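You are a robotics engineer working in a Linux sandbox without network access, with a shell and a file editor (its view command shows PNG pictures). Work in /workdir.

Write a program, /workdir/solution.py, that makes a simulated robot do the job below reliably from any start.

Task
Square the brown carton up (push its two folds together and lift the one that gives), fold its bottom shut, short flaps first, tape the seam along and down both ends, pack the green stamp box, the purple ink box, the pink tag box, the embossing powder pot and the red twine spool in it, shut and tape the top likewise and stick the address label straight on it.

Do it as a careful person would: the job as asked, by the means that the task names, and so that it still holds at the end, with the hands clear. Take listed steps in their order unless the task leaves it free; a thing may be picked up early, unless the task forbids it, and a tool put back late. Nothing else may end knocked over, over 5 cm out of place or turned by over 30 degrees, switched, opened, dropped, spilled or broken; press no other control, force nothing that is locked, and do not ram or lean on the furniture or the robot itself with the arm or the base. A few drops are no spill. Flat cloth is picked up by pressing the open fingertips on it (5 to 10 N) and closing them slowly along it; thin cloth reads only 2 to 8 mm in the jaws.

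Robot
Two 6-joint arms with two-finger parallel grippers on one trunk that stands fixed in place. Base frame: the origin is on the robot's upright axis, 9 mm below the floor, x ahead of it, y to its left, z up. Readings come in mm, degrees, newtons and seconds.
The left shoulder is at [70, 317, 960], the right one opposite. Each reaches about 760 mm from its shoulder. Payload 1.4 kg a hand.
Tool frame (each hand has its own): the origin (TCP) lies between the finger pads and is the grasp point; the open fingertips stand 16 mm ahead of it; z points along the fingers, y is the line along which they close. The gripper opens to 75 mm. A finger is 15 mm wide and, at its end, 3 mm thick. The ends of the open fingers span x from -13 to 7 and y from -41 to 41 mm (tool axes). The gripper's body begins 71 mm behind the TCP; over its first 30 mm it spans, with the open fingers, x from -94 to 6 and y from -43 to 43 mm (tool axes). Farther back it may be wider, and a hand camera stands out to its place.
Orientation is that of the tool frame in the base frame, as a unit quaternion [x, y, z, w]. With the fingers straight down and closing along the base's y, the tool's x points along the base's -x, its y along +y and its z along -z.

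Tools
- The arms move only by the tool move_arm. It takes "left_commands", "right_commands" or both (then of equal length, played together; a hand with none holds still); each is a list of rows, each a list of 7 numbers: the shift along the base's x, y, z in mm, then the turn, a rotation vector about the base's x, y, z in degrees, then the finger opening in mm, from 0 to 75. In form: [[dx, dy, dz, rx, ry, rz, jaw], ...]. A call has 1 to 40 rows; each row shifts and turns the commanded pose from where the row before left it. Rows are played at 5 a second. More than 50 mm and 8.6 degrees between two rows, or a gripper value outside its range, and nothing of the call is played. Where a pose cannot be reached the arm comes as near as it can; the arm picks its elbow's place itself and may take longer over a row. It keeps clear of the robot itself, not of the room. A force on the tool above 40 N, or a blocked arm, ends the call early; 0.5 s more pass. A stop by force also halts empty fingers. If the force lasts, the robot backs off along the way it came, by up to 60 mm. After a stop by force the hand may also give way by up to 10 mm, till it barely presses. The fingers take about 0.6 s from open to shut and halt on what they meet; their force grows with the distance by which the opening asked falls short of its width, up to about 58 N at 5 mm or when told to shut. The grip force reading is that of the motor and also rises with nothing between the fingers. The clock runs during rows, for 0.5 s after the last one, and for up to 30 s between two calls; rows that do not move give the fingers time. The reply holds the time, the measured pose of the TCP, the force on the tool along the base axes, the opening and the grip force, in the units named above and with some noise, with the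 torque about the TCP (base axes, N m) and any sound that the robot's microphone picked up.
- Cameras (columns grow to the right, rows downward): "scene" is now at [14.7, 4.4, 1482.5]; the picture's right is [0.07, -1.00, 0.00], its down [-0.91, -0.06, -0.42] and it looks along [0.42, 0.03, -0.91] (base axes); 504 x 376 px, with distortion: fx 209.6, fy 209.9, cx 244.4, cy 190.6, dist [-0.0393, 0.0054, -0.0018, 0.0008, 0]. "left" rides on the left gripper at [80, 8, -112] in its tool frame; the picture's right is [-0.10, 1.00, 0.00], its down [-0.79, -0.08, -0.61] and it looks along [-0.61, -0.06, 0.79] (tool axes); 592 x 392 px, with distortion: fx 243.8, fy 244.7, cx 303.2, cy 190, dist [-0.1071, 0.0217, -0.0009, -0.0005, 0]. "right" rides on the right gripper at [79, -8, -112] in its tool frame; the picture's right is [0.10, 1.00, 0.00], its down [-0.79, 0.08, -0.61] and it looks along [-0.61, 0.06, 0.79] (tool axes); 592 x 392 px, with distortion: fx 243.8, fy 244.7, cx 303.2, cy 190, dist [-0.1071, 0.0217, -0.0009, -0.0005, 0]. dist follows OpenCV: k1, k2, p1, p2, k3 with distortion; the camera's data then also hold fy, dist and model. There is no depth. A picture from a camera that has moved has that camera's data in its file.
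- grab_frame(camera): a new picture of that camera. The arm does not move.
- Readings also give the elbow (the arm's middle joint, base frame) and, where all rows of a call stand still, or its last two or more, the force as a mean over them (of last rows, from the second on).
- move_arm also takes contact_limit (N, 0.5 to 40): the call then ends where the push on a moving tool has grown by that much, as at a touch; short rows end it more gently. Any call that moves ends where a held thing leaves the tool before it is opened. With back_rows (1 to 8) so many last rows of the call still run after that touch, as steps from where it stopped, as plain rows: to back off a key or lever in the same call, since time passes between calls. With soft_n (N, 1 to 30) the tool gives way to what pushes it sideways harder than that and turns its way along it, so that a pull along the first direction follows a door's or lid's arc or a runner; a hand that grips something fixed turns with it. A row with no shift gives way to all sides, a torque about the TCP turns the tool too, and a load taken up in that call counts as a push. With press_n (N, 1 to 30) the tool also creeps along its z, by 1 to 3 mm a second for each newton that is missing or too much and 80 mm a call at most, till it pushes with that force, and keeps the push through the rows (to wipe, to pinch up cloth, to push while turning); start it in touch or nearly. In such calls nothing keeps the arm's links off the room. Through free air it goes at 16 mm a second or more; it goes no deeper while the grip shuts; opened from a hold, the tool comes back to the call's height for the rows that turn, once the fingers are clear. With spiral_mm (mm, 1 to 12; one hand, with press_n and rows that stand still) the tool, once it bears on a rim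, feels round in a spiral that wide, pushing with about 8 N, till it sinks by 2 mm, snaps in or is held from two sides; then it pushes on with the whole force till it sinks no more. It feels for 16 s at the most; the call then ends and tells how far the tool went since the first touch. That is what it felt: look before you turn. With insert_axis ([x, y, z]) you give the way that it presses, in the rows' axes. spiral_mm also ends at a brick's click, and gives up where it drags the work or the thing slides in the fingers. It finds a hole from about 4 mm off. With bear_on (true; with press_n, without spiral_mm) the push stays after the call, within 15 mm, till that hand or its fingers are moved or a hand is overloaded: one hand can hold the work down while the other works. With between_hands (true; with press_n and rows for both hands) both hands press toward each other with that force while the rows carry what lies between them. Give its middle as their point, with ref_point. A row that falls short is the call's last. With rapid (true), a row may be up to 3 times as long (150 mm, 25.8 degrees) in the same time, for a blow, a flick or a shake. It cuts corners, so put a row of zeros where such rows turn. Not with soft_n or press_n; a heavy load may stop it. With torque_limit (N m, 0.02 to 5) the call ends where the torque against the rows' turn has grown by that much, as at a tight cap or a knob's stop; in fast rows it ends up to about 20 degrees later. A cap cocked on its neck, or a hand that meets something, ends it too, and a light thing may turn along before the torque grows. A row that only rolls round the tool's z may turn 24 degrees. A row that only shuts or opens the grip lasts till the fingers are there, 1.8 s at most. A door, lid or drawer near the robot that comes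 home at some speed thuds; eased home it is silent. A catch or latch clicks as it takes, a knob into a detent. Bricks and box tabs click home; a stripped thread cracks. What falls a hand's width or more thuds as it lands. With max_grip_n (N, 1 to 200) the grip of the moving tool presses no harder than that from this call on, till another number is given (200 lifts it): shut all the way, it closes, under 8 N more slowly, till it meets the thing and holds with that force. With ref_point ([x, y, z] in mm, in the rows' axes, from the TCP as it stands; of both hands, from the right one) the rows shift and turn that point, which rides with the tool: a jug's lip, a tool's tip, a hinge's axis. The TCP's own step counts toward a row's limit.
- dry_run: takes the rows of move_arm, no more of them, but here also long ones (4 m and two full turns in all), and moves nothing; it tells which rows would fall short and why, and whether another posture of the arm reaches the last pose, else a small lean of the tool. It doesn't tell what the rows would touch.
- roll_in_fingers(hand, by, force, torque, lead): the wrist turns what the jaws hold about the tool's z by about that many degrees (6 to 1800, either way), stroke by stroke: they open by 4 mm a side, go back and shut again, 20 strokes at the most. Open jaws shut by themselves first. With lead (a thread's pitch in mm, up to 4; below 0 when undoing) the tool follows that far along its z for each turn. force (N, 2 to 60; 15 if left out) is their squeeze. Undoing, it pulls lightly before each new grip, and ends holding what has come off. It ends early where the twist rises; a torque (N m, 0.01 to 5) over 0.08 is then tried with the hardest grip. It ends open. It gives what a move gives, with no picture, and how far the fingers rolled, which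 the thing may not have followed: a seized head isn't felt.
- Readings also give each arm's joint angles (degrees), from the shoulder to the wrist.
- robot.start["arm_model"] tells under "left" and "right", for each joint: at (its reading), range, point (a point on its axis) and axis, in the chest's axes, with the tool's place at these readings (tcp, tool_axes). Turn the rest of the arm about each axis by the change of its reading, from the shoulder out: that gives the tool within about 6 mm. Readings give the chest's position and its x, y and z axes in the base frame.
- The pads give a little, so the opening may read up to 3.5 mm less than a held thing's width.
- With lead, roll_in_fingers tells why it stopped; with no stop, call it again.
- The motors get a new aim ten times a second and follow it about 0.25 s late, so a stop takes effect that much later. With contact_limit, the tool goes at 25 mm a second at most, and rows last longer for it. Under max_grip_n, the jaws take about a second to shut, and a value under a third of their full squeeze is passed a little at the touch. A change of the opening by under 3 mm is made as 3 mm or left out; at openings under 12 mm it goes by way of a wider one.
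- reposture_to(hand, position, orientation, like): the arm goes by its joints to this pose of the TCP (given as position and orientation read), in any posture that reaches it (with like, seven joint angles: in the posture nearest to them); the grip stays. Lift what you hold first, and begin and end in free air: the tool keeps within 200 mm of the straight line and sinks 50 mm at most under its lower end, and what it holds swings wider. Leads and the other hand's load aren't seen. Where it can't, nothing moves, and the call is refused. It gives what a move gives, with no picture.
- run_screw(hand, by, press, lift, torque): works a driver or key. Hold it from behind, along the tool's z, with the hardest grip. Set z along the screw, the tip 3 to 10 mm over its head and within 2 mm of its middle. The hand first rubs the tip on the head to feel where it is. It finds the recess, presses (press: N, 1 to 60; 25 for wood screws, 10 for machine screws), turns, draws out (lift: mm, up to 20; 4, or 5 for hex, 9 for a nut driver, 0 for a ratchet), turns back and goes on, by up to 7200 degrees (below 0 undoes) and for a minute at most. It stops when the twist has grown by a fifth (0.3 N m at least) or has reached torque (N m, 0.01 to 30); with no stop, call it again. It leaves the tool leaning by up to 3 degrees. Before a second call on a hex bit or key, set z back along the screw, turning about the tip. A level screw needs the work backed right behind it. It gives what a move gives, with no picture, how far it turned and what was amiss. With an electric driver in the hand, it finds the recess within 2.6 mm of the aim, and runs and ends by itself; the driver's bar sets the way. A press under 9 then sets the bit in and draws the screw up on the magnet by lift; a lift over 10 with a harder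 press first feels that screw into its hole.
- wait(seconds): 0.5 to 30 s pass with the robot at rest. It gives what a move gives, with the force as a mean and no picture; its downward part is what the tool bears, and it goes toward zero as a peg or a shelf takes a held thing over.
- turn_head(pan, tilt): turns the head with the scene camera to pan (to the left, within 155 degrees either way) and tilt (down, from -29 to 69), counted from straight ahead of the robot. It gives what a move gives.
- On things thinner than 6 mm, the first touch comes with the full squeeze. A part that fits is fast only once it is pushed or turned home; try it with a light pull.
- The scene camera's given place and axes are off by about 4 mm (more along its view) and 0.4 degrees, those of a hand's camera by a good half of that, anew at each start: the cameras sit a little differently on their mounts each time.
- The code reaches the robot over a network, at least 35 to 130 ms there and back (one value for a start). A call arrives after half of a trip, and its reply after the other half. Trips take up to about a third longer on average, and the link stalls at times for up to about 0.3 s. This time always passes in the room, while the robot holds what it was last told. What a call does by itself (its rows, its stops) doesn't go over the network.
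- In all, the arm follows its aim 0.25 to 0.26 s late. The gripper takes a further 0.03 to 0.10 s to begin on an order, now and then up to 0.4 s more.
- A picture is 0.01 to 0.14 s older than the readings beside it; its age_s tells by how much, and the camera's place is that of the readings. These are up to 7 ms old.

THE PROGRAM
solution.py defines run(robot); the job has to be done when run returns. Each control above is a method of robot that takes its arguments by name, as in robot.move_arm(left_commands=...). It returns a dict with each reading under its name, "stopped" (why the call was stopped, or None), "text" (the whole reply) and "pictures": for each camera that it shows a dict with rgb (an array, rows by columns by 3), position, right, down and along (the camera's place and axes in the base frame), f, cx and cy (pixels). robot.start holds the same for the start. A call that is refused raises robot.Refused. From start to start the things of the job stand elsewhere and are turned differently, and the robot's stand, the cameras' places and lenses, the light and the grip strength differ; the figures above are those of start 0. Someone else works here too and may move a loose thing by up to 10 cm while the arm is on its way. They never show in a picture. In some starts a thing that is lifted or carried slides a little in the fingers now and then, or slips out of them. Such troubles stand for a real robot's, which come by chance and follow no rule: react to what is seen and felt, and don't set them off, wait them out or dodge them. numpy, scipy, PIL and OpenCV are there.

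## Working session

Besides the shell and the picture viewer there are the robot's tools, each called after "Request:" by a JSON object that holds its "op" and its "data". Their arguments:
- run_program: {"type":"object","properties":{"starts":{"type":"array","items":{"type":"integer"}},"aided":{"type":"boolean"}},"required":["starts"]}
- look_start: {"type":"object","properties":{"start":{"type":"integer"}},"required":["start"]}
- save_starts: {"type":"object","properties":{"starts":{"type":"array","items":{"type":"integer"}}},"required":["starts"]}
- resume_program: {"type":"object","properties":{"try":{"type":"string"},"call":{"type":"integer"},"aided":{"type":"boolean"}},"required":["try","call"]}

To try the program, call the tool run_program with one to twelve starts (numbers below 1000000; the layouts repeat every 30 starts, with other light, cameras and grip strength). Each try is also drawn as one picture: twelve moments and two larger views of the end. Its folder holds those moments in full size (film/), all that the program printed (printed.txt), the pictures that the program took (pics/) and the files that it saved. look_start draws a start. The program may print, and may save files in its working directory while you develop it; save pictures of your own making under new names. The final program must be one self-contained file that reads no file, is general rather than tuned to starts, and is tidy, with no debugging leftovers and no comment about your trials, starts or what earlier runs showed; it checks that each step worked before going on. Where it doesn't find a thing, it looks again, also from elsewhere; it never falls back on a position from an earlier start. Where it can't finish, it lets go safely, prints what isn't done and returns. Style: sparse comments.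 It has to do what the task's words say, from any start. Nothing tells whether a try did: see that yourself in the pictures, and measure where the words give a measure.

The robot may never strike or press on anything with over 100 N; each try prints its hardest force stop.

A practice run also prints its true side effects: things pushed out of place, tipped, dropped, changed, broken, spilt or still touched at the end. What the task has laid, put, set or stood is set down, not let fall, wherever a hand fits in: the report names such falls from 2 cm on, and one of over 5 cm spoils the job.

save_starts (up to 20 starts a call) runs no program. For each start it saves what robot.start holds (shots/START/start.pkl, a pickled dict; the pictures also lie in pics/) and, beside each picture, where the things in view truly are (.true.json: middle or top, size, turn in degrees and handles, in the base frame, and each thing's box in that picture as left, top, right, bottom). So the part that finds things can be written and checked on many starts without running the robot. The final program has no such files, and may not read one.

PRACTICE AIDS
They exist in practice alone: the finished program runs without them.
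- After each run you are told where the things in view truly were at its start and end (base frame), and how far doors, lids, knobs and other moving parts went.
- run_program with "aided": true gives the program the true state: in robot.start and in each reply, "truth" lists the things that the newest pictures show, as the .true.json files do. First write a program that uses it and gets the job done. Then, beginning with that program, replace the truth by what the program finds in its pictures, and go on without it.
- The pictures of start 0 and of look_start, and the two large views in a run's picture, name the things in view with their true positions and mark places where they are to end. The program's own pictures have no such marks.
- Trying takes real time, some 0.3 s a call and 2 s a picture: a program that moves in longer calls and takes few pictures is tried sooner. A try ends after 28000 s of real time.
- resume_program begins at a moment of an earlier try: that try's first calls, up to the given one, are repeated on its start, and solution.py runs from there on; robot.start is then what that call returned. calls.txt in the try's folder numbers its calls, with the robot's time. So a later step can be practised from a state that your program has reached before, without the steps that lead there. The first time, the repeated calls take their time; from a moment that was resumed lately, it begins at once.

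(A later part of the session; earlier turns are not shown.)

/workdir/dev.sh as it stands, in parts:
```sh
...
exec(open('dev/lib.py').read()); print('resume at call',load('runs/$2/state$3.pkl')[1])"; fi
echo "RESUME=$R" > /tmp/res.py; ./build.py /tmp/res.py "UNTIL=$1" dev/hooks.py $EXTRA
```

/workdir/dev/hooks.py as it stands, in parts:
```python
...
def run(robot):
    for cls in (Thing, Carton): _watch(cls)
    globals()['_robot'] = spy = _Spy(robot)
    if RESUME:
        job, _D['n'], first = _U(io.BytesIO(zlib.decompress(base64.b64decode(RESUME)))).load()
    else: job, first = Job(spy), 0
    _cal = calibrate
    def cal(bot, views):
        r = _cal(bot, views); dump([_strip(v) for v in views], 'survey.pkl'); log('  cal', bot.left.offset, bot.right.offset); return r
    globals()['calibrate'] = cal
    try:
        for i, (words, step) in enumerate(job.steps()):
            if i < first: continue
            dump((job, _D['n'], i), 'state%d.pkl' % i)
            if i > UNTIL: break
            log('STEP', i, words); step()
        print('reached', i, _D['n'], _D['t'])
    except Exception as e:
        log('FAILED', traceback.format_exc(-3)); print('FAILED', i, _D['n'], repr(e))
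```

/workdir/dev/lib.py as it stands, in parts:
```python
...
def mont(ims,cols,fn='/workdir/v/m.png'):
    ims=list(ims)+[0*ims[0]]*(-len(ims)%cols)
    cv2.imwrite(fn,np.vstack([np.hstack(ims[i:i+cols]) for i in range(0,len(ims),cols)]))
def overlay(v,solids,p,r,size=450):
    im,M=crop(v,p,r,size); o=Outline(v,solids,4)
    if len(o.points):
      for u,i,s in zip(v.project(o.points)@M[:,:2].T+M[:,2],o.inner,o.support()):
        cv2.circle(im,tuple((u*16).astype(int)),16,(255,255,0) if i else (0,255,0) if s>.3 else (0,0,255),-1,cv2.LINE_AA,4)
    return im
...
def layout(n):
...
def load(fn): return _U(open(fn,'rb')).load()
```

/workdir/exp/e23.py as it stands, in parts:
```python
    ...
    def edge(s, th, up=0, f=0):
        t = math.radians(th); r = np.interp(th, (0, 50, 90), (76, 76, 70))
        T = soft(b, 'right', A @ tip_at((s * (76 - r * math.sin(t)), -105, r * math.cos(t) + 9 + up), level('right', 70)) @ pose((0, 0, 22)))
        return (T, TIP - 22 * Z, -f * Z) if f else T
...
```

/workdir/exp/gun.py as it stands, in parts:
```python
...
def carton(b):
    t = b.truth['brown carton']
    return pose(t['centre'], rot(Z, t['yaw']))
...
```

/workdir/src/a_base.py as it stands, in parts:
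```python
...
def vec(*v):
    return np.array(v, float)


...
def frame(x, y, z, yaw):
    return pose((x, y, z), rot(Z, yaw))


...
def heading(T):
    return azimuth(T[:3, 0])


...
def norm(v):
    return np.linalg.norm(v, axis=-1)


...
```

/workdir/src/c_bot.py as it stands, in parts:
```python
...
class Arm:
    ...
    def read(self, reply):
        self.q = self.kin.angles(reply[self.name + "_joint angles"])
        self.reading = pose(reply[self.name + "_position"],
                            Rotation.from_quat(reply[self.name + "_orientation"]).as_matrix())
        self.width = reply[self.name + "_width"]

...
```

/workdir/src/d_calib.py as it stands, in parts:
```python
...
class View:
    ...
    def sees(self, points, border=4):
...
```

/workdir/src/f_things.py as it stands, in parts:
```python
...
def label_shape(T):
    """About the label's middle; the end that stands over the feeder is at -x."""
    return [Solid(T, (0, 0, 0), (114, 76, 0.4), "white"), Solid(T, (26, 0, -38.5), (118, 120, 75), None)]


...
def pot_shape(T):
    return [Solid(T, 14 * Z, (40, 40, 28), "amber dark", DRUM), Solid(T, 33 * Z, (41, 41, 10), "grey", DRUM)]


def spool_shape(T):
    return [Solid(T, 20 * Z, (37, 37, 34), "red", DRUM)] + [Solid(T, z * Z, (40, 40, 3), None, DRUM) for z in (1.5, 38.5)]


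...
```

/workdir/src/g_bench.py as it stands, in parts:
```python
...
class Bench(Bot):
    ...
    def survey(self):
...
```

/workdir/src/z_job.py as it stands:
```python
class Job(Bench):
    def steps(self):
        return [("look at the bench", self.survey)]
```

Request:
{"op": "run_program", "data": {"starts": [4,5,17,18,21,26,7], "aided": true}}

```text
start 4: the program ran to its end; ended at 59 s after 59 calls; force stops 0; side effects: none; picture: runs/048_start4/film.png
truly, at the start (base frame, mm): brown carton middle [403.0, 88.0, 735.0], turned -82.0 degrees; green stamp box middle [360.0, 466.0, 754.0], turned 18.0 degrees; brown carton inside top [358.0, 82.0, 812.0], turned -82.0 degrees; purple ink box middle [388.0, 383.0, 752.0], turned 18.0 degrees; pink tag box middle [416.0, 297.0, 750.0], turned 18.0 degrees; embossing powder pot middle [451.0, 452.0, 758.0], turned 18.0 degrees; red twine spool middle [481.0, 362.0, 759.0], turned 18.0 degrees; address label middle [437.0, -414.0, 808.0], turned -76.0 degrees; brown carton back bottom flap middle [335.0, -72.0, 744.0], turned to 0.0 degrees (shut 90.0, open 0.0); brown carton front bottom flap middle [315.0, 76.0, 735.0], turned to 0.0 degrees (shut 90.0, open 0.0); brown carton left bottom flap middle [314.0, 107.0, 741.0], turned to 0.0 degrees (shut 90.0, open 0.0); brown carton back wall middle [423.0, -60.0, 744.0], turned to 178.0 degrees (shut 90.0, open 0.0); brown carton left wall middle [399.0, 118.0, 741.0], turned to 2.0 degrees (shut 90.0, open 0.0); brown carton back top flap middle [511.0, -48.0, 744.0], turned to 0.0 degrees (shut 90.0, open 0.0); brown carton front top flap middle [491.0, 100.0, 735.0], turned to 0.0 degrees (shut 90.0, open 0.0); brown carton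 left top flap middle [483.0, 129.0, 741.0], turned to 0.0 degrees (shut 90.0, open 0.0)
truly, at the end (base frame, mm): green stamp box middle [360.0, 466.0, 754.0], turned 18.0 degrees; brown carton inside top [358.0, 82.0, 812.0], turned -82.0 degrees; purple ink box middle [388.0, 383.0, 752.0], turned 18.0 degrees; pink tag box middle [416.0, 297.0, 750.0], turned 18.0 degrees; embossing powder pot middle [451.0, 452.0, 758.0], turned 18.0 degrees; red twine spool middle [481.0, 362.0, 759.0], turned 18.0 degrees; address label middle [437.0, -414.0, 808.0], turned -76.0 degrees; red tape gun middle [389.0, -236.0, 762.0], turned 2.0 degrees; brown carton left wall middle [399.0, 118.0, 741.0], turned to 2.0 degrees (shut 90.0, open 0.0); brown carton left bottom flap middle [314.0, 107.0, 741.0], turned to 0.0 degrees (shut 90.0, open 0.0); brown carton back bottom flap middle [335.0, -72.0, 744.0], turned to 0.0 degrees (shut 90.0, open 0.0); brown carton left top flap middle [483.0, 129.0, 741.0], turned to 0.0 degrees (shut 90.0, open 0.0); brown carton front bottom flap middle [315.0, 76.0, 735.0], turned to 0.0 degrees (shut 90.0, open 0.0); brown carton back wall middle [423.0, -60.0, 744.0], turned to 178.0 degrees (shut 90.0, open 0.0); label feeder middle [463.0, -407.0, 771.0], turned -76.0 degrees
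truly, parts that move: brown carton back bottom flap turns from 90 (shut) to 0 (open) degrees: 0 at the start, 0 to 0 on the way, 0 at the end; brown carton front bottom flap turns from 90 (shut) to 0 (open) degrees: 0 at the start, 0 to 0 on the way, 0 at the end; brown carton left bottom flap turns from 90 (shut) to 0 (open) degrees: 0 at the start, 0 to 0 on the way, 0 at the end; brown carton back wall turns from 90 (shut) to 0 (open) degrees: 178 at the start, 178 to 178 on the way, 178 at the end; brown carton left wall turns from 90 (shut) to 0 (open) degrees: 2 at the start, 2 to 2 on the way, 2 at the end; brown carton back top flap turns from 90 (shut) to 0 (open) degrees: 0 at the start, 0 to 0 on the way, 0 at the end; brown carton front top flap turns from 90 (shut) to 0 (open) degrees: 0 at the start, 0 to 0 on the way, 0 at the end; brown carton left top flap turns from 90 (shut) to 0 (open) degrees: 0 at the start, 0 to 0 on the way, 0 at the end
FAILED 0 59 Failed('the embossing powder pot is not to be seen')

start 5: the program ran to its end; ended at 55 s after 59 calls; force stops 0; side effects: none; picture: runs/048_start5/film.png
truly, at the start (base frame, mm): brown carton middle [468.0, 102.0, 745.0], turned -87.0 degrees; green stamp box middle [534.0, 429.0, 764.0], turned -69.0 degrees; brown carton inside top [424.0, 99.0, 821.0], turned -87.0 degrees; purple ink box middle [452.0, 397.0, 762.0], turned -69.0 degrees; pink tag box middle [368.0, 365.0, 760.0], turned -69.0 degrees; embossing powder pot middle [524.0, 337.0, 768.0], turned -69.0 degrees; red twine spool middle [436.0, 303.0, 769.0], turned -69.0 degrees; address label middle [555.0, -414.0, 818.0], turned -68.0 degrees; brown carton back bottom flap middle [387.0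, -53.0, 754.0], turned to 0.0 degrees (shut 90.0, open 0.0); brown carton front bottom flap middle [380.0, 97.0, 745.0], turned to 0.0 degrees (shut 90.0, open 0.0); brown carton left bottom flap middle [382.0, 127.0, 751.0], turned to 0.0 degrees (shut 90.0, open 0.0); brown carton back wall middle [476.0, -48.0, 754.0], turned to 178.0 degrees (shut 90.0, open 0.0); brown carton left wall middle [467.0, 132.0, 751.0], turned to 2.0 degrees (shut 90.0, open 0.0); brown carton back top flap middle [565.0, -43.0, 754.0], turned to 0.0 degrees (shut 90.0, open 0.0); brown carton front top flap middle [557.0, 106.0, 745.0], turned to 0.0 degrees (shut 90.0, open 0.0); brown carton left top flap middle [552.0, 136.0, 751.0], turned to 0.0 degrees (shut 90.0, open 0.0)
truly, at the end (base frame, mm): green stamp box middle [534.0, 429.0, 764.0], turned -69.0 degrees; brown carton inside top [424.0, 99.0, 821.0], turned -87.0 degrees; purple ink box middle [452.0, 397.0, 762.0], turned -69.0 degrees; pink tag box middle [368.0, 365.0, 760.0], turned -69.0 degrees; embossing powder pot middle [524.0, 337.0, 768.0], turned -69.0 degrees; red twine spool middle [436.0, 303.0, 769.0], turned -69.0 degrees; address label middle [555.0, -414.0, 818.0], turned -68.0 degrees; brown carton left bottom flap middle [382.0, 127.0, 751.0], turned to 0.0 degrees (shut 90.0, open 0.0); brown carton front bottom flap middle [380.0, 97.0, 745.0], turned to 0.0 degrees (shut 90.0, open 0.0); brown carton left wall middle [467.0, 132.0, 751.0], turned to 2.0 degrees (shut 90.0, open 0.0); red tape gun middle [499.0, -247.0, 772.0], turned 8.0 degrees; brown carton back bottom flap middle [387.0, -53.0, 754.0], turned to 0.0 degrees (shut 90.0, open 0.0); order goods board middle [461.0, 362.0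, 748.0], turned -69.0 degrees
truly, parts that move: brown carton back bottom flap turns from 90 (shut) to 0 (open) degrees: 0 at the start, 0 to 0 on the way, 0 at the end; brown carton front bottom flap turns from 90 (shut) to 0 (open) degrees: 0 at the start, 0 to 0 on the way, 0 at the end; brown carton left bottom flap turns from 90 (shut) to 0 (open) degrees: 0 at the start, 0 to 0 on the way, 0 at the end; brown carton back wall turns from 90 (shut) to 0 (open) degrees: 178 at the start, 178 to 178 on the way, 178 at the end; brown carton left wall turns from 90 (shut) to 0 (open) degrees: 2 at the start, 2 to 2 on the way, 2 at the end; brown carton back top flap turns from 90 (shut) to 0 (open) degrees: 0 at the start, 0 to 0 on the way, 0 at the end; brown carton front top flap turns from 90 (shut) to 0 (open) degrees: 0 at the start, 0 to 0 on the way, 0 at the end; brown carton left top flap turns from 90 (shut) to 0 (open) degrees: 0 at the start, 0 to 0 on the way, 0 at the end
reached 0 59 54.6

start 17: the program ran to its end; ended at 56 s after 59 calls; force stops 0; side effects: none; picture: runs/048_start17/film.png
truly, at the start (base frame, mm): brown carton middle [348.0, 182.0, 751.0], turned -102.0 degrees; green stamp box middle [250.0, 568.0, 771.0], turned 8.0 degrees; brown carton inside top [305.0, 191.0, 828.0], turned -102.0 degrees; purple ink box middle [263.0, 481.0, 769.0], turned 8.0 degrees; pink tag box middle [276.0, 392.0, 767.0], turned 8.0 degrees; embossing powder pot middle [337.0, 538.0, 775.0], turned 8.0 degrees; red twine spool middle [351.0, 444.0, 776.0], turned 8.0 degrees; address label middle [467.0, -315.0, 825.0], turned -102.0 degrees; brown carton back wall middle [318.0, 35.0, 760.0], turned to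 178.0 degrees (shut 90.0, open 0.0); brown carton back bottom flap middle [231.0, 53.0, 760.0], turned to 0.0 degrees (shut 90.0, open 0.0); brown carton left bottom flap middle [271.0, 228.0, 758.0], turned to 0.0 degrees (shut 90.0, open 0.0); brown carton left wall middle [354.0, 211.0, 758.0], turned to 2.0 degrees (shut 90.0, open 0.0); brown carton back top flap middle [405.0, 17.0, 760.0], turned to 0.0 degrees (shut 90.0, open 0.0); brown carton front bottom flap middle [261.0, 200.0, 751.0], turned to 0.0 degrees (shut 90.0, open 0.0); order goods board middle [299.0, 482.0, 755.0], turned 8.0 degrees; brown carton left top flap middle [438.0, 194.0, 758.0], turned to 0.0 degrees (shut 90.0, open 0.0)
truly, at the end (base frame, mm): green stamp box middle [250.0, 568.0, 771.0], turned 8.0 degrees; brown carton inside top [305.0, 191.0, 828.0], turned -102.0 degrees; purple ink box middle [263.0, 481.0, 769.0], turned 8.0 degrees; pink tag box middle [276.0, 392.0, 767.0], turned 8.0 degrees; embossing powder pot middle [337.0, 538.0, 775.0], turned 8.0 degrees; red twine spool middle [351.0, 444.0, 776.0], turned 8.0 degrees; address label middle [467.0, -315.0, 825.0], turned -102.0 degrees; red tape gun middle [409.0, -148.0, 779.0], turned 1.0 degrees; brown carton left wall middle [354.0, 211.0, 758.0], turned to 2.0 degrees (shut 90.0, open 0.0); brown carton left bottom flap middle [271.0, 228.0, 758.0], turned to 0.0 degrees (shut 90.0, open 0.0); brown carton left top flap middle [438.0, 194.0, 758.0], turned to 0.0 degrees (shut 90.0, open 0.0); brown carton front bottom flap middle [261.0, 200.0, 751.0], turned to 0.0 degrees (shut 90.0, open 0.0); label feeder middle [492.0, -320.0, 787.0], turned -102.0 degrees; brown carton front top flap middle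 [435.0, 164.0, 751.0], turned to 0.0 degrees (shut 90.0, open 0.0); brown carton back wall middle [318.0, 35.0, 760.0], turned to 178.0 degrees (shut 90.0, open 0.0); brown carton back bottom flap middle [231.0, 53.0, 760.0], turned to 0.0 degrees (shut 90.0, open 0.0)
truly, parts that move: brown carton back wall turns from 90 (shut) to 0 (open) degrees: 178 at the start, 178 to 178 on the way, 178 at the end; brown carton back bottom flap turns from 90 (shut) to 0 (open) degrees: 0 at the start, 0 to 0 on the way, 0 at the end; brown carton left bottom flap turns from 90 (shut) to 0 (open) degrees: 0 at the start, 0 to 0 on the way, 0 at the end; brown carton left wall turns from 90 (shut) to 0 (open) degrees: 2 at the start, 2 to 2 on the way, 2 at the end; brown carton back top flap turns from 90 (shut) to 0 (open) degrees: 0 at the start, 0 to 0 on the way, 0 at the end; brown carton front bottom flap turns from 90 (shut) to 0 (open) degrees: 0 at the start, 0 to 0 on the way, 0 at the end; brown carton left top flap turns from 90 (shut) to 0 (open) degrees: 0 at the start, 0 to 0 on the way, 0 at the end; brown carton front top flap turns from 90 (shut) to 0 (open) degrees: 0 at the start, 0 to 0 on the way, 0 at the end
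FAILED 0 59 Failed('the embossing powder pot is not to be seen')

start 18: the program ran to its end; ended at 55 s after 59 calls; force stops 0; side effects: none; picture: runs/048_start18/film.png
truly, at the start (base frame, mm): brown carton middle [370.0, -49.0, 736.0], turned -95.0 degrees; green stamp box middle [428.0, 138.0, 756.0], turned 142.0 degrees; brown carton inside top [326.0, -45.0, 813.0], turned -95.0 degrees; purple ink box middle [482.0, 207.0, 754.0], turned 142.0 degrees; pink tag box middle [537.0, 279.0, 752.0], turned 142.0 degrees; embossing powder pot middle [389.0, 221.0, 760.0], turned 142.0 degrees; red twine spool middle [447.0, 296.0, 761.0], turned 142.0 degrees; address label middle [315.0, -568.0, 810.0], turned -100.0 degrees; brown carton back bottom flap middle [270.0, -191.0, 745.0], turned to 0.0 degrees (shut 90.0, open 0.0); brown carton back wall middle [358.0, -198.0, 745.0], turned to 178.0 degrees (shut 90.0, open 0.0); brown carton front bottom flap middle [282.0, -42.0, 736.0], turned to 0.0 degrees (shut 90.0, open 0.0); brown carton left bottom flap middle [288.0, -12.0, 743.0], turned to 0.0 degrees (shut 90.0, open 0.0); brown carton left wall middle [372.0, -19.0, 743.0], turned to 2.0 degrees (shut 90.0, open 0.0); brown carton back top flap middle [447.0, -205.0, 745.0], turned to 0.0 degrees (shut 90.0, open 0.0); brown carton front top flap middle [459.0, -56.0, 736.0], turned to 0.0 degrees (shut 90.0, open 0.0); brown carton left top flap middle [457.0, -25.0, 743.0], turned to 0.0 degrees (shut 90.0, open 0.0)
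truly, at the end (base frame, mm): green stamp box middle [428.0, 138.0, 756.0], turned 142.0 degrees; brown carton inside top [326.0, -45.0, 813.0], turned -95.0 degrees; purple ink box middle [482.0, 207.0, 754.0], turned 142.0 degrees; pink tag box middle [537.0, 279.0, 752.0], turned 142.0 degrees; embossing powder pot middle [389.0, 221.0, 760.0], turned 142.0 degrees; red twine spool middle [447.0, 296.0, 761.0], turned 142.0 degrees; address label middle [315.0, -568.0, 810.0], turned -100.0 degrees; brown carton back wall middle [358.0, -198.0, 745.0], turned to 178.0 degrees (shut 90.0, open 0.0); brown carton back bottom flap middle [270.0, -191.0, 745.0], turned to 0.0 degrees (shut 90.0, open 0.0); order goods board middle [456.0, 232.0, 740.0], turned 142.0 degrees; brown carton back top flap middle [447.0, -205.0, 745.0], turned to 0.0 degrees (shut 90.0, open 0.0); red tape gun middle [314.0, -400.0, 764.0], turned -11.0 degrees
truly, parts that move: brown carton back bottom flap turns from 90 (shut) to 0 (open) degrees: 0 at the start, 0 to 0 on the way, 0 at the end; brown carton back wall turns from 90 (shut) to 0 (open) degrees: 178 at the start, 178 to 178 on the way, 178 at the end; brown carton front bottom flap turns from 90 (shut) to 0 (open) degrees: 0 at the start, 0 to 0 on the way, 0 at the end; brown carton left bottom flap turns from 90 (shut) to 0 (open) degrees: 0 at the start, 0 to 0 on the way, 0 at the end; brown carton left wall turns from 90 (shut) to 0 (open) degrees: 2 at the start, 2 to 2 on the way, 2 at the end; brown carton back top flap turns from 90 (shut) to 0 (open) degrees: 0 at the start, 0 to 0 on the way, 0 at the end; brown carton front top flap turns from 90 (shut) to 0 (open) degrees: 0 at the start, 0 to 0 on the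 way, 0 at the end; brown carton left top flap turns from 90 (shut) to 0 (open) degrees: 0 at the start, 0 to 0 on the way, 0 at the end
FAILED 0 59 Failed('the address label is not to be seen')

start 21: the program ran to its end; ended at 57 s after 59 calls; force stops 0; side effects: none; picture: runs/048_start21/film.png
truly, at the start (base frame, mm): brown carton middle [409.0, -39.0, 742.0], turned -98.0 degrees; green stamp box middle [493.0, 350.0, 761.0], turned -43.0 degrees; brown carton inside top [365.0, -33.0, 819.0], turned -98.0 degrees; purple ink box middle [433.0, 285.0, 759.0], turned -43.0 degrees; pink tag box middle [371.0, 220.0, 757.0], turned -43.0 degrees; embossing powder pot middle [524.0, 263.0, 765.0], turned -43.0 degrees; red twine spool middle [459.0, 193.0, 766.0], turned -43.0 degrees; brown carton back bottom flap middle [301.0, -176.0, 751.0], turned to 0.0 degrees (shut 90.0, open 0.0); brown carton front bottom flap middle [321.0, -27.0, 742.0], turned to 0.0 degrees (shut 90.0, open 0.0); brown carton back wall middle [389.0, -188.0, 751.0], turned to 178.0 degrees (shut 90.0, open 0.0); brown carton left bottom flap middle [329.0, 2.0, 749.0], turned to 0.0 degrees (shut 90.0, open 0.0); brown carton left wall middle [413.0, -9.0, 749.0], turned to 2.0 degrees (shut 90.0, open 0.0); brown carton back top flap middle [477.0, -199.0, 751.0], turned to 0.0 degrees (shut 90.0, open 0.0); order goods board middle [456.0, 258.0, 745.0], turned -43.0 degrees; brown carton front top flap middle [497.0, -51.0, 742.0], turned to 0.0 degrees (shut 90.0, open 0.0); brown carton left top flap middle [498.0, -21.0, 749.0], turned to 0.0 degrees (shut 90.0, open 0.0)
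truly, at the end (base frame, mm): green stamp box middle [493.0, 350.0, 761.0], turned -43.0 degrees; brown carton inside top [365.0, -33.0, 819.0], turned -98.0 degrees; purple ink box middle [433.0, 285.0, 759.0], turned -43.0 degrees; pink tag box middle [371.0, 220.0, 757.0], turned -43.0 degrees; embossing powder pot middle [524.0, 263.0, 765.0], turned -43.0 degrees; red twine spool middle [459.0, 193.0, 766.0], turned -43.0 degrees; address label middle [364.0, -561.0, 816.0], turned -117.0 degrees; brown carton back wall middle [389.0, -188.0, 751.0], turned to 178.0 degrees (shut 90.0, open 0.0); brown carton back bottom flap middle [301.0, -176.0, 751.0], turned to 0.0 degrees (shut 90.0, open 0.0); red tape gun middle [392.0, -358.0, 769.0], turned -20.0 degrees; brown carton back top flap middle [477.0, -199.0, 751.0], turned to 0.0 degrees (shut 90.0, open 0.0); order goods board middle [456.0, 258.0, 745.0], turned -43.0 degrees
truly, parts that move: brown carton back bottom flap turns from 90 (shut) to 0 (open) degrees: 0 at the start, 0 to 0 on the way, 0 at the end; brown carton front bottom flap turns from 90 (shut) to 0 (open) degrees: 0 at the start, 0 to 0 on the way, 0 at the end; brown carton back wall turns from 90 (shut) to 0 (open) degrees: 178 at the start, 178 to 178 on the way, 178 at the end; brown carton left bottom flap turns from 90 (shut) to 0 (open) degrees: 0 at the start, 0 to 0 on the way, 0 at the end; brown carton left wall turns from 90 (shut) to 0 (open) degrees: 2 at the start, 2 to 2 on the way, 2 at the end; brown carton back top flap turns from 90 (shut) to 0 (open) degrees: 0 at the start, 0 to 0 on the way, 0 at the end; brown carton front top flap turns from 90 (shut) to 0 (open) degrees: 0 at the start, 0 to 0 on the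 way, 0 at the end; brown carton left top flap turns from 90 (shut) to 0 (open) degrees: 0 at the start, 0 to 0 on the way, 0 at the end
FAILED 0 59 Failed('the address label is not to be seen')

start 26: the program ran to its end; ended at 59 s after 59 calls; force stops 0; side effects: none; picture: runs/048_start26/film.png
truly, at the start (base frame, mm): brown carton middle [426.0, 127.0, 749.0], turned -91.0 degrees; green stamp box middle [287.0, 346.0, 768.0], turned 115.0 degrees; brown carton inside top [382.0, 128.0, 826.0], turned -91.0 degrees; purple ink box middle [367.0, 383.0, 766.0], turned 115.0 degrees; pink tag box middle [449.0, 420.0, 764.0], turned 115.0 degrees; embossing powder pot middle [291.0, 438.0, 772.0], turned 115.0 degrees; red twine spool middle [378.0, 477.0, 773.0], turned 115.0 degrees; address label middle [578.0, -385.0, 822.0], turned -60.0 degrees; brown carton back bottom flap middle [334.0, -21.0, 758.0], turned to 0.0 degrees (shut 90.0, open 0.0); order goods board middle [356.0, 417.0, 752.0], turned 115.0 degrees; brown carton back wall middle [423.0, -23.0, 758.0], turned to 178.0 degrees (shut 90.0, open 0.0); brown carton front bottom flap middle [337.0, 129.0, 749.0], turned to 0.0 degrees (shut 90.0, open 0.0); brown carton left bottom flap middle [342.0, 159.0, 756.0], turned to 0.0 degrees (shut 90.0, open 0.0); brown carton left wall middle [427.0, 157.0, 756.0], turned to 2.0 degrees (shut 90.0, open 0.0); brown carton back top flap middle [512.0, -25.0, 758.0], turned to 0.0 degrees (shut 90.0, open 0.0); brown carton front top flap middle [515.0, 125.0, 749.0], turned to 0.0 degrees (shut 90.0, open 0.0)
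truly, at the end (base frame, mm): green stamp box middle [287.0, 346.0, 768.0], turned 115.0 degrees; brown carton inside top [382.0, 128.0, 826.0], turned -91.0 degrees; purple ink box middle [367.0, 383.0, 766.0], turned 115.0 degrees; pink tag box middle [449.0, 420.0, 764.0], turned 115.0 degrees; embossing powder pot middle [291.0, 438.0, 772.0], turned 115.0 degrees; red twine spool middle [378.0, 477.0, 773.0], turned 115.0 degrees; address label middle [578.0, -385.0, 822.0], turned -60.0 degrees; brown carton left bottom flap middle [342.0, 159.0, 756.0], turned to 0.0 degrees (shut 90.0, open 0.0); red tape gun middle [491.0, -202.0, 776.0], turned 15.0 degrees; brown carton left wall middle [427.0, 157.0, 756.0], turned to 2.0 degrees (shut 90.0, open 0.0); brown carton front bottom flap middle [337.0, 129.0, 749.0], turned to 0.0 degrees (shut 90.0, open 0.0); brown carton left top flap middle [512.0, 155.0, 756.0], turned to 0.0 degrees (shut 90.0, open 0.0); brown carton back bottom flap middle [334.0, -21.0, 758.0], turned to 0.0 degrees (shut 90.0, open 0.0); brown carton back wall middle [423.0, -23.0, 758.0], turned to 178.0 degrees (shut 90.0, open 0.0); brown carton front top flap middle [515.0, 125.0, 749.0], turned to 0.0 degrees (shut 90.0, open 0.0); order goods board middle [356.0, 417.0, 752.0], turned 115.0 degrees
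truly, parts that move: brown carton back bottom flap turns from 90 (shut) to 0 (open) degrees: 0 at the start, 0 to 0 on the way, 0 at the end; brown carton back wall turns from 90 (shut) to 0 (open) degrees: 178 at the start, 178 to 178 on the way, 178 at the end; brown carton front bottom flap turns from 90 (shut) to 0 (open) degrees: 0 at the start, 0 to 0 on the way, 0 at the end; brown carton left bottom flap turns from 90 (shut) to 0 (open) degrees: 0 at the start, 0 to 0 on the way, 0 at the end; brown carton left wall turns from 90 (shut) to 0 (open) degrees: 2 at the start, 2 to 2 on the way, 2 at the end; brown carton back top flap turns from 90 (shut) to 0 (open) degrees: 0 at the start, 0 to 0 on the way, 0 at the end; brown carton front top flap turns from 90 (shut) to 0 (open) degrees: 0 at the start, 0 to 0 on the way, 0 at the end; brown carton left top flap turns from 90 (shut) to 0 (open) degrees: 0 at the start, 0 to 0 on the way, 0 at the end
reached 0 59 58.6

start 7: the program ran to its end; ended at 56 s after 59 calls; force stops 0; side effects: none; picture: runs/048_start7/film.png
truly, at the start (base frame, mm): brown carton middle [467.0, 240.0, 733.0], turned 30.0 degrees; green stamp box middle [468.0, 586.0, 752.0], turned -88.0 degrees; brown carton inside top [489.0, 201.0, 809.0], turned 30.0 degrees; purple ink box middle [380.0, 582.0, 750.0], turned -88.0 degrees; pink tag box middle [290.0, 578.0, 748.0], turned -88.0 degrees; embossing powder pot middle [430.0, 502.0, 756.0], turned -88.0 degrees; red twine spool middle [335.0, 498.0, 757.0], turned -88.0 degrees; address label middle [579.0, -161.0, 806.0], turned -79.0 degrees; brown carton left bottom flap middle [483.0, 151.0, 739.0], turned to 0.0 degrees (shut 90.0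, open 0.0); brown carton left wall middle [440.0, 225.0, 739.0], turned to 2.0 degrees (shut 90.0, open 0.0); order goods board middle [378.0, 546.0, 736.0], turned -88.0 degrees; brown carton front bottom flap middle [511.0, 163.0, 733.0], turned to 0.0 degrees (shut 90.0, open 0.0); brown carton left top flap middle [398.0, 298.0, 739.0], turned to 0.0 degrees (shut 90.0, open 0.0); red tape gun middle [560.0, -16.0, 760.0], turned 17.0 degrees; brown carton front top flap middle [422.0, 317.0, 733.0], turned to 0.0 degrees (shut 90.0, open 0.0); label feeder middle [604.0, -156.0, 768.0], turned -79.0 degrees
truly, at the end (base frame, mm): brown carton middle [467.0, 240.0, 733.0], turned 30.0 degrees; green stamp box middle [468.0, 586.0, 752.0], turned -88.0 degrees; brown carton inside top [489.0, 201.0, 809.0], turned 30.0 degrees; purple ink box middle [380.0, 582.0, 750.0], turned -88.0 degrees; pink tag box middle [290.0, 578.0, 748.0], turned -88.0 degrees; embossing powder pot middle [430.0, 502.0, 756.0], turned -88.0 degrees; red twine spool middle [335.0, 498.0, 757.0], turned -88.0 degrees; address label middle [579.0, -161.0, 806.0], turned -79.0 degrees; brown carton left wall middle [440.0, 225.0, 739.0], turned to 2.0 degrees (shut 90.0, open 0.0); brown carton left top flap middle [398.0, 298.0, 739.0], turned to 0.0 degrees (shut 90.0, open 0.0); brown carton left bottom flap middle [483.0, 151.0, 739.0], turned to 0.0 degrees (shut 90.0, open 0.0); brown carton front top flap middle [422.0, 317.0, 733.0], turned to 0.0 degrees (shut 90.0, open 0.0); brown carton front bottom flap middle [511.0, 163.0, 733.0], turned to 0.0 degrees (shut 90.0, open 0.0)
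truly, parts that move: brown carton left bottom flap turns from 90 (shut) to 0 (open) degrees: 0 at the start, 0 to 0 on the way, 0 at the end; brown carton left wall turns from 90 (shut) to 0 (open) degrees: 2 at the start, 2 to 2 on the way, 2 at the end; brown carton front bottom flap turns from 90 (shut) to 0 (open) degrees: 0 at the start, 0 to 0 on the way, 0 at the end; brown carton left top flap turns from 90 (shut) to 0 (open) degrees: 0 at the start, 0 to 0 on the way, 0 at the end; brown carton front top flap turns from 90 (shut) to 0 (open) degrees: 0 at the start, 0 to 0 on the way, 0 at the end; brown carton back wall turns from 90 (shut) to 0 (open) degrees: 178 at the start, 178 to 178 on the way, 178 at the end; brown carton back top flap turns from 90 (shut) to 0 (open) degrees: 0 at the start, 0 to 0 on the way, 0 at the end; brown carton back bottom flap turns from 90 (shut) to 0 (open) degrees: 0 at the start, 0 to 0 on the way, 0 at the end
reached 0 59 55.3
```

```bash
cd /workdir && for n in 4 5 17 18 21 26 7; do echo == $n; grep -v '^ \|^Trace\|^$' runs/048_start$n/log.txt | cut -c8-170 | sed 's/ d \[[^]]*\]//' ; done
```

```text
== 4
EP 0 look at the bench
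  cal [0.1 -0 -0.1 1.8 0.7 1.3] [-0 0.3 0.4 2.7 0.5 -3.4]
  fit carton ok 0.65 [403.5 18.1 734.2 -81.9] [358.0, 82.0, 812.0] -82 LW=2
  fit tape gun ok 0.64 [290.3 -255.1 760.5 2.2] [([296.0, -257.0, 762.0], 2.0)]
  fit address label ok 0.69 [430.6 -411.2 806.6 14.7] [([437.0, -414.0, 808.0], -76.0)]
  fit tray ok 0.72 [413.2 394.3 733.3 18.1] 
  fit green stamp box ok 0.53 [350.2 470.1 740.8 18.8] [([360.0, 466.0, 754.0], 18.0)]
  fit purple ink box NO 0.40 [413.2 394.3 739.3 18.1] [([388.0, 383.0, 752.0], 18.0)]
  fit purple ink box ok 0.48 [378.3 386.3 740.9 18.1] [([388.0, 383.0, 752.0], 18.0)]
  fit pink tag box ok 0.50 [406.9 302.2 738.9 19.8] [([416.0, 297.0, 750.0], 18.0)]
  fit embossing powder pot NO 0.39 [413.2 394.3 739.3 18.1] [([451.0, 452.0, 758.0], 18.0)]
  fit embossing powder pot NO 0.31 [413.2 394.3 739.3 18.1] [([451.0, 452.0, 758.0], 18.0)]
FAILED Traceback (most recent call last):
th>.Failed: the embossing powder pot is not to be seen
== 5
EP 0 look at the bench
  cal [0.2 -0.2 1 2.6 0.8 -4.5] [-0.2 -0.2 -0.6 2.3 1.4 -1 ]
  fit carton ok 0.71 [467 30.2 741.2 -86.4] [424.0, 99.0, 821.0] -87 LW=2
  fit tape gun ok 0.60 [407.1 -274.5 767.9 8.3] [([409.0, -278.0, 772.0], 8.0)]
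  fit address label ok 0.63 [551.9 -410.1 813.9 21.7] [([555.0, -414.0, 818.0], -68.0)]
  fit tray ok 0.69 [453.5 363 741.7 -68.8] 
  fit green stamp box ok 0.63 [527 430.6 747.4 -69 ] [([534.0, 429.0, 764.0], -69.0)]
  fit purple ink box ok 0.59 [445.8 398.9 747.3 -69.1] [([452.0, 397.0, 762.0], -69.0)]
  fit pink tag box ok 0.53 [361.6 366.7 747.9 -69 ] [([368.0, 365.0, 760.0], -69.0)]
  fit embossing powder pot ok 0.56 [518 339.8 746.7 -68.8] [([524.0, 337.0, 768.0], -69.0)]
  fit red twine spool ok 0.44 [430.4 305.6 747.2 -68.8] [([436.0, 303.0, 769.0], -69.0)]
== 17
EP 0 look at the bench
  cal [0.1 0.1 0.1 0.9 -0.9 1.7] [0.4 0.1 -0.3 -2.2 -1.9 -3.9]
  fit carton ok 0.61 [330.1 106.4 747.3 -101.9] [305.0, 191.0, 828.0] -102 LW=2
  fit tape gun ok 0.66 [314 -168.1 775.4 0.5] [([316.0, -167.0, 779.0], 1.0)]
  fit address label ok 0.80 [461.9 -316.5 823.1 -12.6] [([467.0, -315.0, 825.0], -102.0)]
  fit tray ok 0.72 [297 478 748.2 8.1] 
  fit green stamp box ok 0.45 [248.3 564.4 756.4 7.3] [([250.0, 568.0, 771.0], 8.0)]
  fit purple ink box NO 0.35 [297 478 754.2 8.1] [([263.0, 481.0, 769.0], 8.0)]
  fit purple ink box ok 0.41 [261.1 478.8 754.3 7.7] [([263.0, 481.0, 769.0], 8.0)]
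  fit pink tag box ok 0.46 [274.1 390 753.9 7.8] [([276.0, 392.0, 767.0], 8.0)]
  fit embossing powder pot NO 0.32 [297 478 754.2 8.1] [([337.0, 538.0, 775.0], 8.0)]
  fit embossing powder pot NO 0.25 [297 478 754.2 8.1] [([337.0, 538.0, 775.0], 8.0)]
FAILED Traceback (most recent call last):
th>.Failed: the embossing powder pot is not to be seen
== 18
EP 0 look at the bench
  cal [0.4 0.4 0.2 2.4 -0.6 -2.8] [-0.6 0.2 -0.3 -1.3 2.6 0.5]
  fit carton ok 0.73 [359.1 -118 734.4 -94 ] [326.0, -45.0, 813.0] -95 
  fit tape gun ok 0.65 [216.8 -395.6 761.2 -11.3] [([219.0, -398.0, 764.0], -11.0)]
  fit address label NO 0.17 [399 -577.9 809.5 0 ] [([315.0, -568.0, 810.0], -100.0)]
  fit address label NO 0.12 [399 -577.9 809.5 0 ] [([315.0, -568.0, 810.0], -100.0)]
FAILED Traceback (most recent call last):
th>.Failed: the address label is not to be seen
== 21
EP 0 look at the bench
  cal [-0.3 0.1 0.7 -0.5 1.2 2.3] [0.1 0.3 -0.1 0.2 0.4 -2.6]
  fit carton ok 0.66 [393.2 -111.2 737.8 -97.4] [365.0, -33.0, 819.0] -98 
  fit tape gun ok 0.67 [295.2 -342.4 765.3 -19.8] [([298.0, -342.0, 769.0], -20.0)]
  fit address label NO 0.39 [433.7 -570.7 813.4 0 ] [([364.0, -561.0, 816.0], -117.0)]
  fit address label NO 0.00 [433.7 -570.7 813.4 0 ] [([364.0, -561.0, 816.0], -117.0)]
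FAILED Traceback (most recent call last):
th>.Failed: the address label is not to be seen
== 26
EP 0 look at the bench
  cal [-0.4 0.5 0.3 2.4 0.1 2.9] [0.2 0.4 0.4 3.6 -1 1.4]
  fit carton ok 0.71 [417.7 49.7 745 -91.1] [382.0, 128.0, 826.0] -91 LW=2
  fit tape gun ok 0.65 [399.8 -243.1 773.5 14.5] [([405.0, -242.0, 776.0], 15.0)]
  fit address label ok 0.73 [571.4 -385 820.1 30.1] [([578.0, -385.0, 822.0], -60.0)]
  fit tray ok 0.83 [349.8 412.4 745.1 -65.9] 
  fit green stamp box ok 0.67 [282 344.5 751.2 -65.6] [([287.0, 346.0, 768.0], 115.0)]
  fit purple ink box ok 0.50 [362 380.6 750.7 -65.7] [([367.0, 383.0, 766.0], 115.0)]
  fit pink tag box ok 0.67 [443.8 417.6 749.6 -65.9] [([449.0, 420.0, 764.0], 115.0)]
  fit embossing powder pot ok 0.49 [286.8 436.9 750.5 -65.9] [([291.0, 438.0, 772.0], 115.0)]
  fit red twine spool ok 0.47 [373.5 475.7 751.2 -65.9] [([378.0, 477.0, 773.0], 115.0)]
== 7
EP 0 look at the bench
  cal [0.5 0.8 0.1 4.5 -1.6 1.5] [-0.3 0.4 -0.3 -1.5 0.9 -1.4]
  fit carton ok 0.59 [523.5 270.1 734.4 -147.3] [489.0, 201.0, 809.0] 30 LW=2
  fit tape gun ok 0.66 [468.2 -56.9 755.2 16.3] 
  fit address label ok 0.58 [569.1 -160.5 802.7 11.2] [([579.0, -161.0, 806.0], -79.0)]
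  fit tray ok 0.66 [370.8 546.4 729.4 91.8] 
  fit green stamp box ok 0.59 [461.4 586.9 735 91.5] [([468.0, 586.0, 752.0], -88.0)]
  fit purple ink box ok 0.52 [373.9 584.3 734.7 91.6] [([380.0, 582.0, 750.0], -88.0)]
  fit pink tag box ok 0.59 [283.1 580.2 735.9 91.5] [([290.0, 578.0, 748.0], -88.0)]
  fit embossing powder pot ok 0.56 [422.8 503.4 734.4 91.8] [([430.0, 502.0, 756.0], -88.0)]
  fit red twine spool ok 0.45 [327.5 498.5 735.8 91.8] [([335.0, 498.0, 757.0], -88.0)]
```

```bash
cd /workdir && cat > dev/t11.py <<'E'
exec(open('/workdir/dev/lib.py').read())
ims=[]
for n in (4,17,18,21):
    vs=load(f'runs/048_start{n}/survey.pkl')
    ims+=[cv2.resize(v.rgb[...,::-1],(504,340)) for v in vs[-3:]]
mont(ims,3)
for n in (5,26,7):
    j=load(f'runs/048_start{n}/state1.pkl')[0]; print(n,j.carton.values,layout(n)['flat'],j.gun.values,j.label.values,j.edge[:3,3],heading(j.edge))
E
OMP_NUM_THREADS=1 python3 dev/t11.py
```

```text
Traceback (most recent call last):
  File "/workdir/dev/t11.py", line 8, in <module>
    j=load(f'runs/048_start{n}/state1.pkl')[0]; print(n,j.carton.values,layout(n)['flat'],j.gun.values,j.label.values,j.edge[:3,3],heading(j.edge))
      ~~~~^^^^^^^^^^^^^^^^^^^^^^^^^^^^^^^^^
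  File "<string>", line 60, in load
FileNotFoundError: [Errno 2] No such file or directory: 'runs/048_start5/state1.pkl'
```

View /workdir/v/m.png

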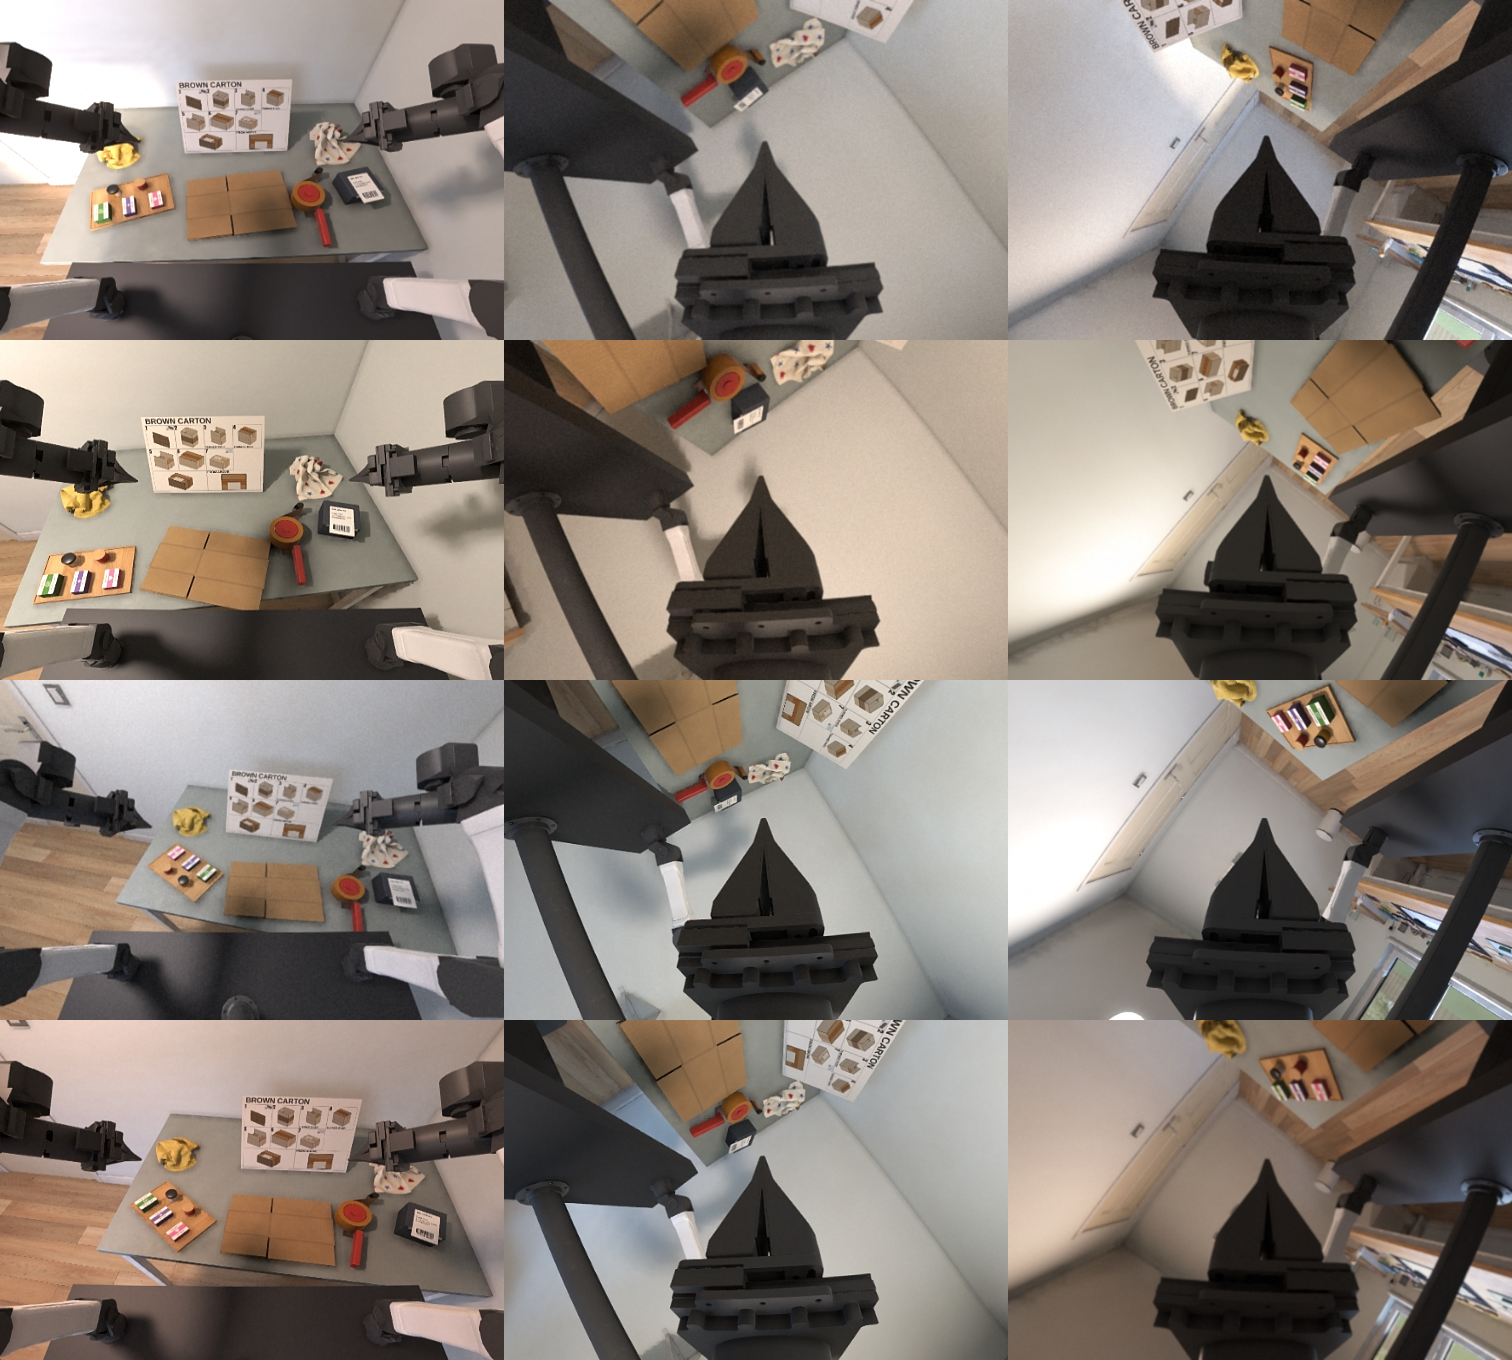

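```bash
cd /workdir && python3 - <<'E'
s=open('dev/hooks.py').read()
s=s.replace("enumerate(job.steps()):","enumerate(job.steps() + [('end', lambda: None)]):")
open('dev/hooks.py','w').write(s)
s=open('dev/lib.py').read()
s+='''
def survey_of(n):
    fs=sorted(glob.glob(f'/workdir/runs/*_start{n}/survey.pkl'))
    return load(fs[-1])
'''
open('dev/lib.py','w').write(s)
E
cat > dev/t11.py <<'E'
exec(open('/workdir/dev/lib.py').read())
ims=[]
for n in (4,18,21):
    vs=survey_of(n); L=layout(n)
    p={4:(431,-411,807,15),18:(311,-566,807,-10),21:(361,-561,813,-27)}[n]
    near=sorted([v for v in vs if v.sees(vec(*p[:3])[None])[0]],key=lambda v:norm(v.eye-p[:3]))
    print(n,len(near),[int(norm(v.eye-p[:3])) for v in near])
    sh=label_shape(frame(*p)); sh[1].colour='dark'
    ims+=[overlay(v,sh,vec(*p[:3])-20*Z,110,370) for v in [vs[-3]]+near[:6:2]]
mont(ims,4)
E
OMP_NUM_THREADS=1 python3 dev/t11.py
```

```text
4 10 [394, 402, 426, 447, 688, 705, 758, 758, 851, 896]
18 6 [410, 906, 937, 937, 937, 993]
21 5 [419, 550, 896, 944, 984]
```

View /workdir/v/m.png

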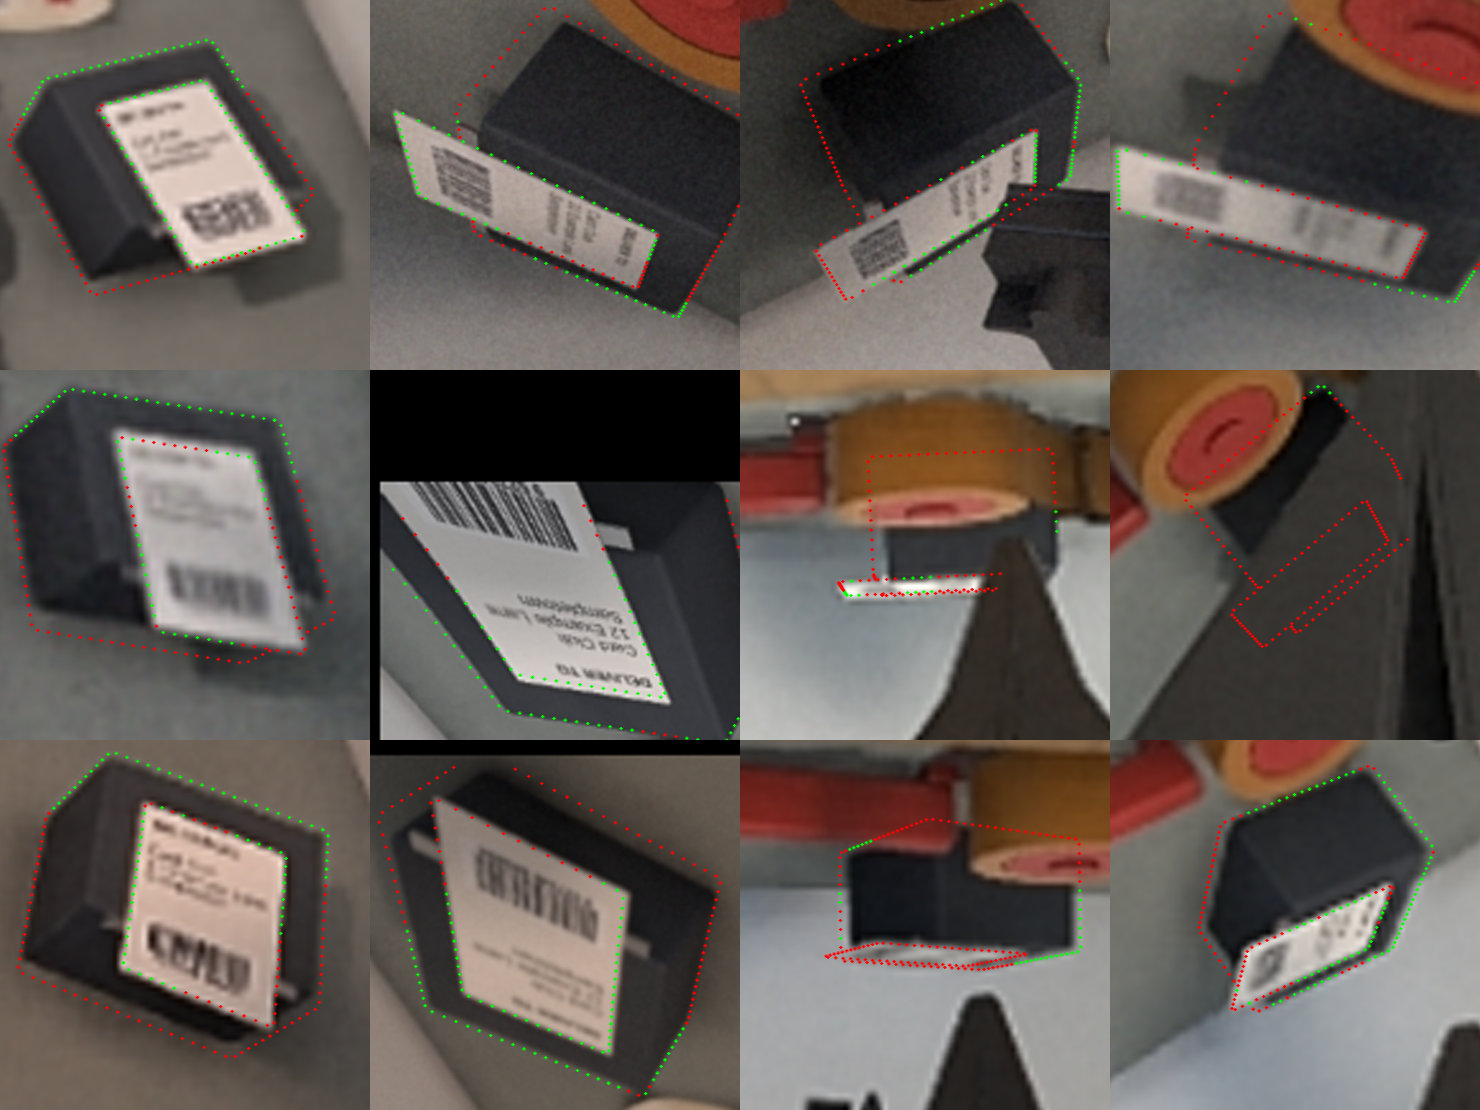

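```bash
cd /workdir && cat > dev/t11.py <<'E'
exec(open('/workdir/dev/lib.py').read())
ims=[]
for n in (4,17,5):
    vs=survey_of(n); L=layout(n)
    p,q={4:((441.5,455.5,740,0),(471.5,365.5,740,0)),17:((335,535.5,754,0),(349,442,754,0)),5:((518,340,747,0),(430.4,305.6,747,0))}[n]
    m=(vec(*p)+q)[:3]/2+20*Z
    near=sorted([v for v in vs if v.sees(m[None])[0]],key=lambda v:norm(v.eye-p[:3]))
    print(n,len(near),[int(norm(v.eye-p[:3])) for v in near])
    sh=pot_shape(frame(*p))+spool_shape(frame(*q))
    ims+=[overlay(v,sh,m,75,370) for v in [vs[-3]]+near[:3]]
mont(ims,4)
E
OMP_NUM_THREADS=1 python3 dev/t11.py
```

```text
4 13 [352, 462, 469, 497, 526, 760, 783, 788, 812, 814, 856, 920, 975]
17 6 [432, 539, 555, 880, 963, 987]
5 19 [278, 369, 385, 428, 430, 475, 485, 487, 568, 616, 670, 697, 701, 716, 722, 761, 809, 830, 961]
```

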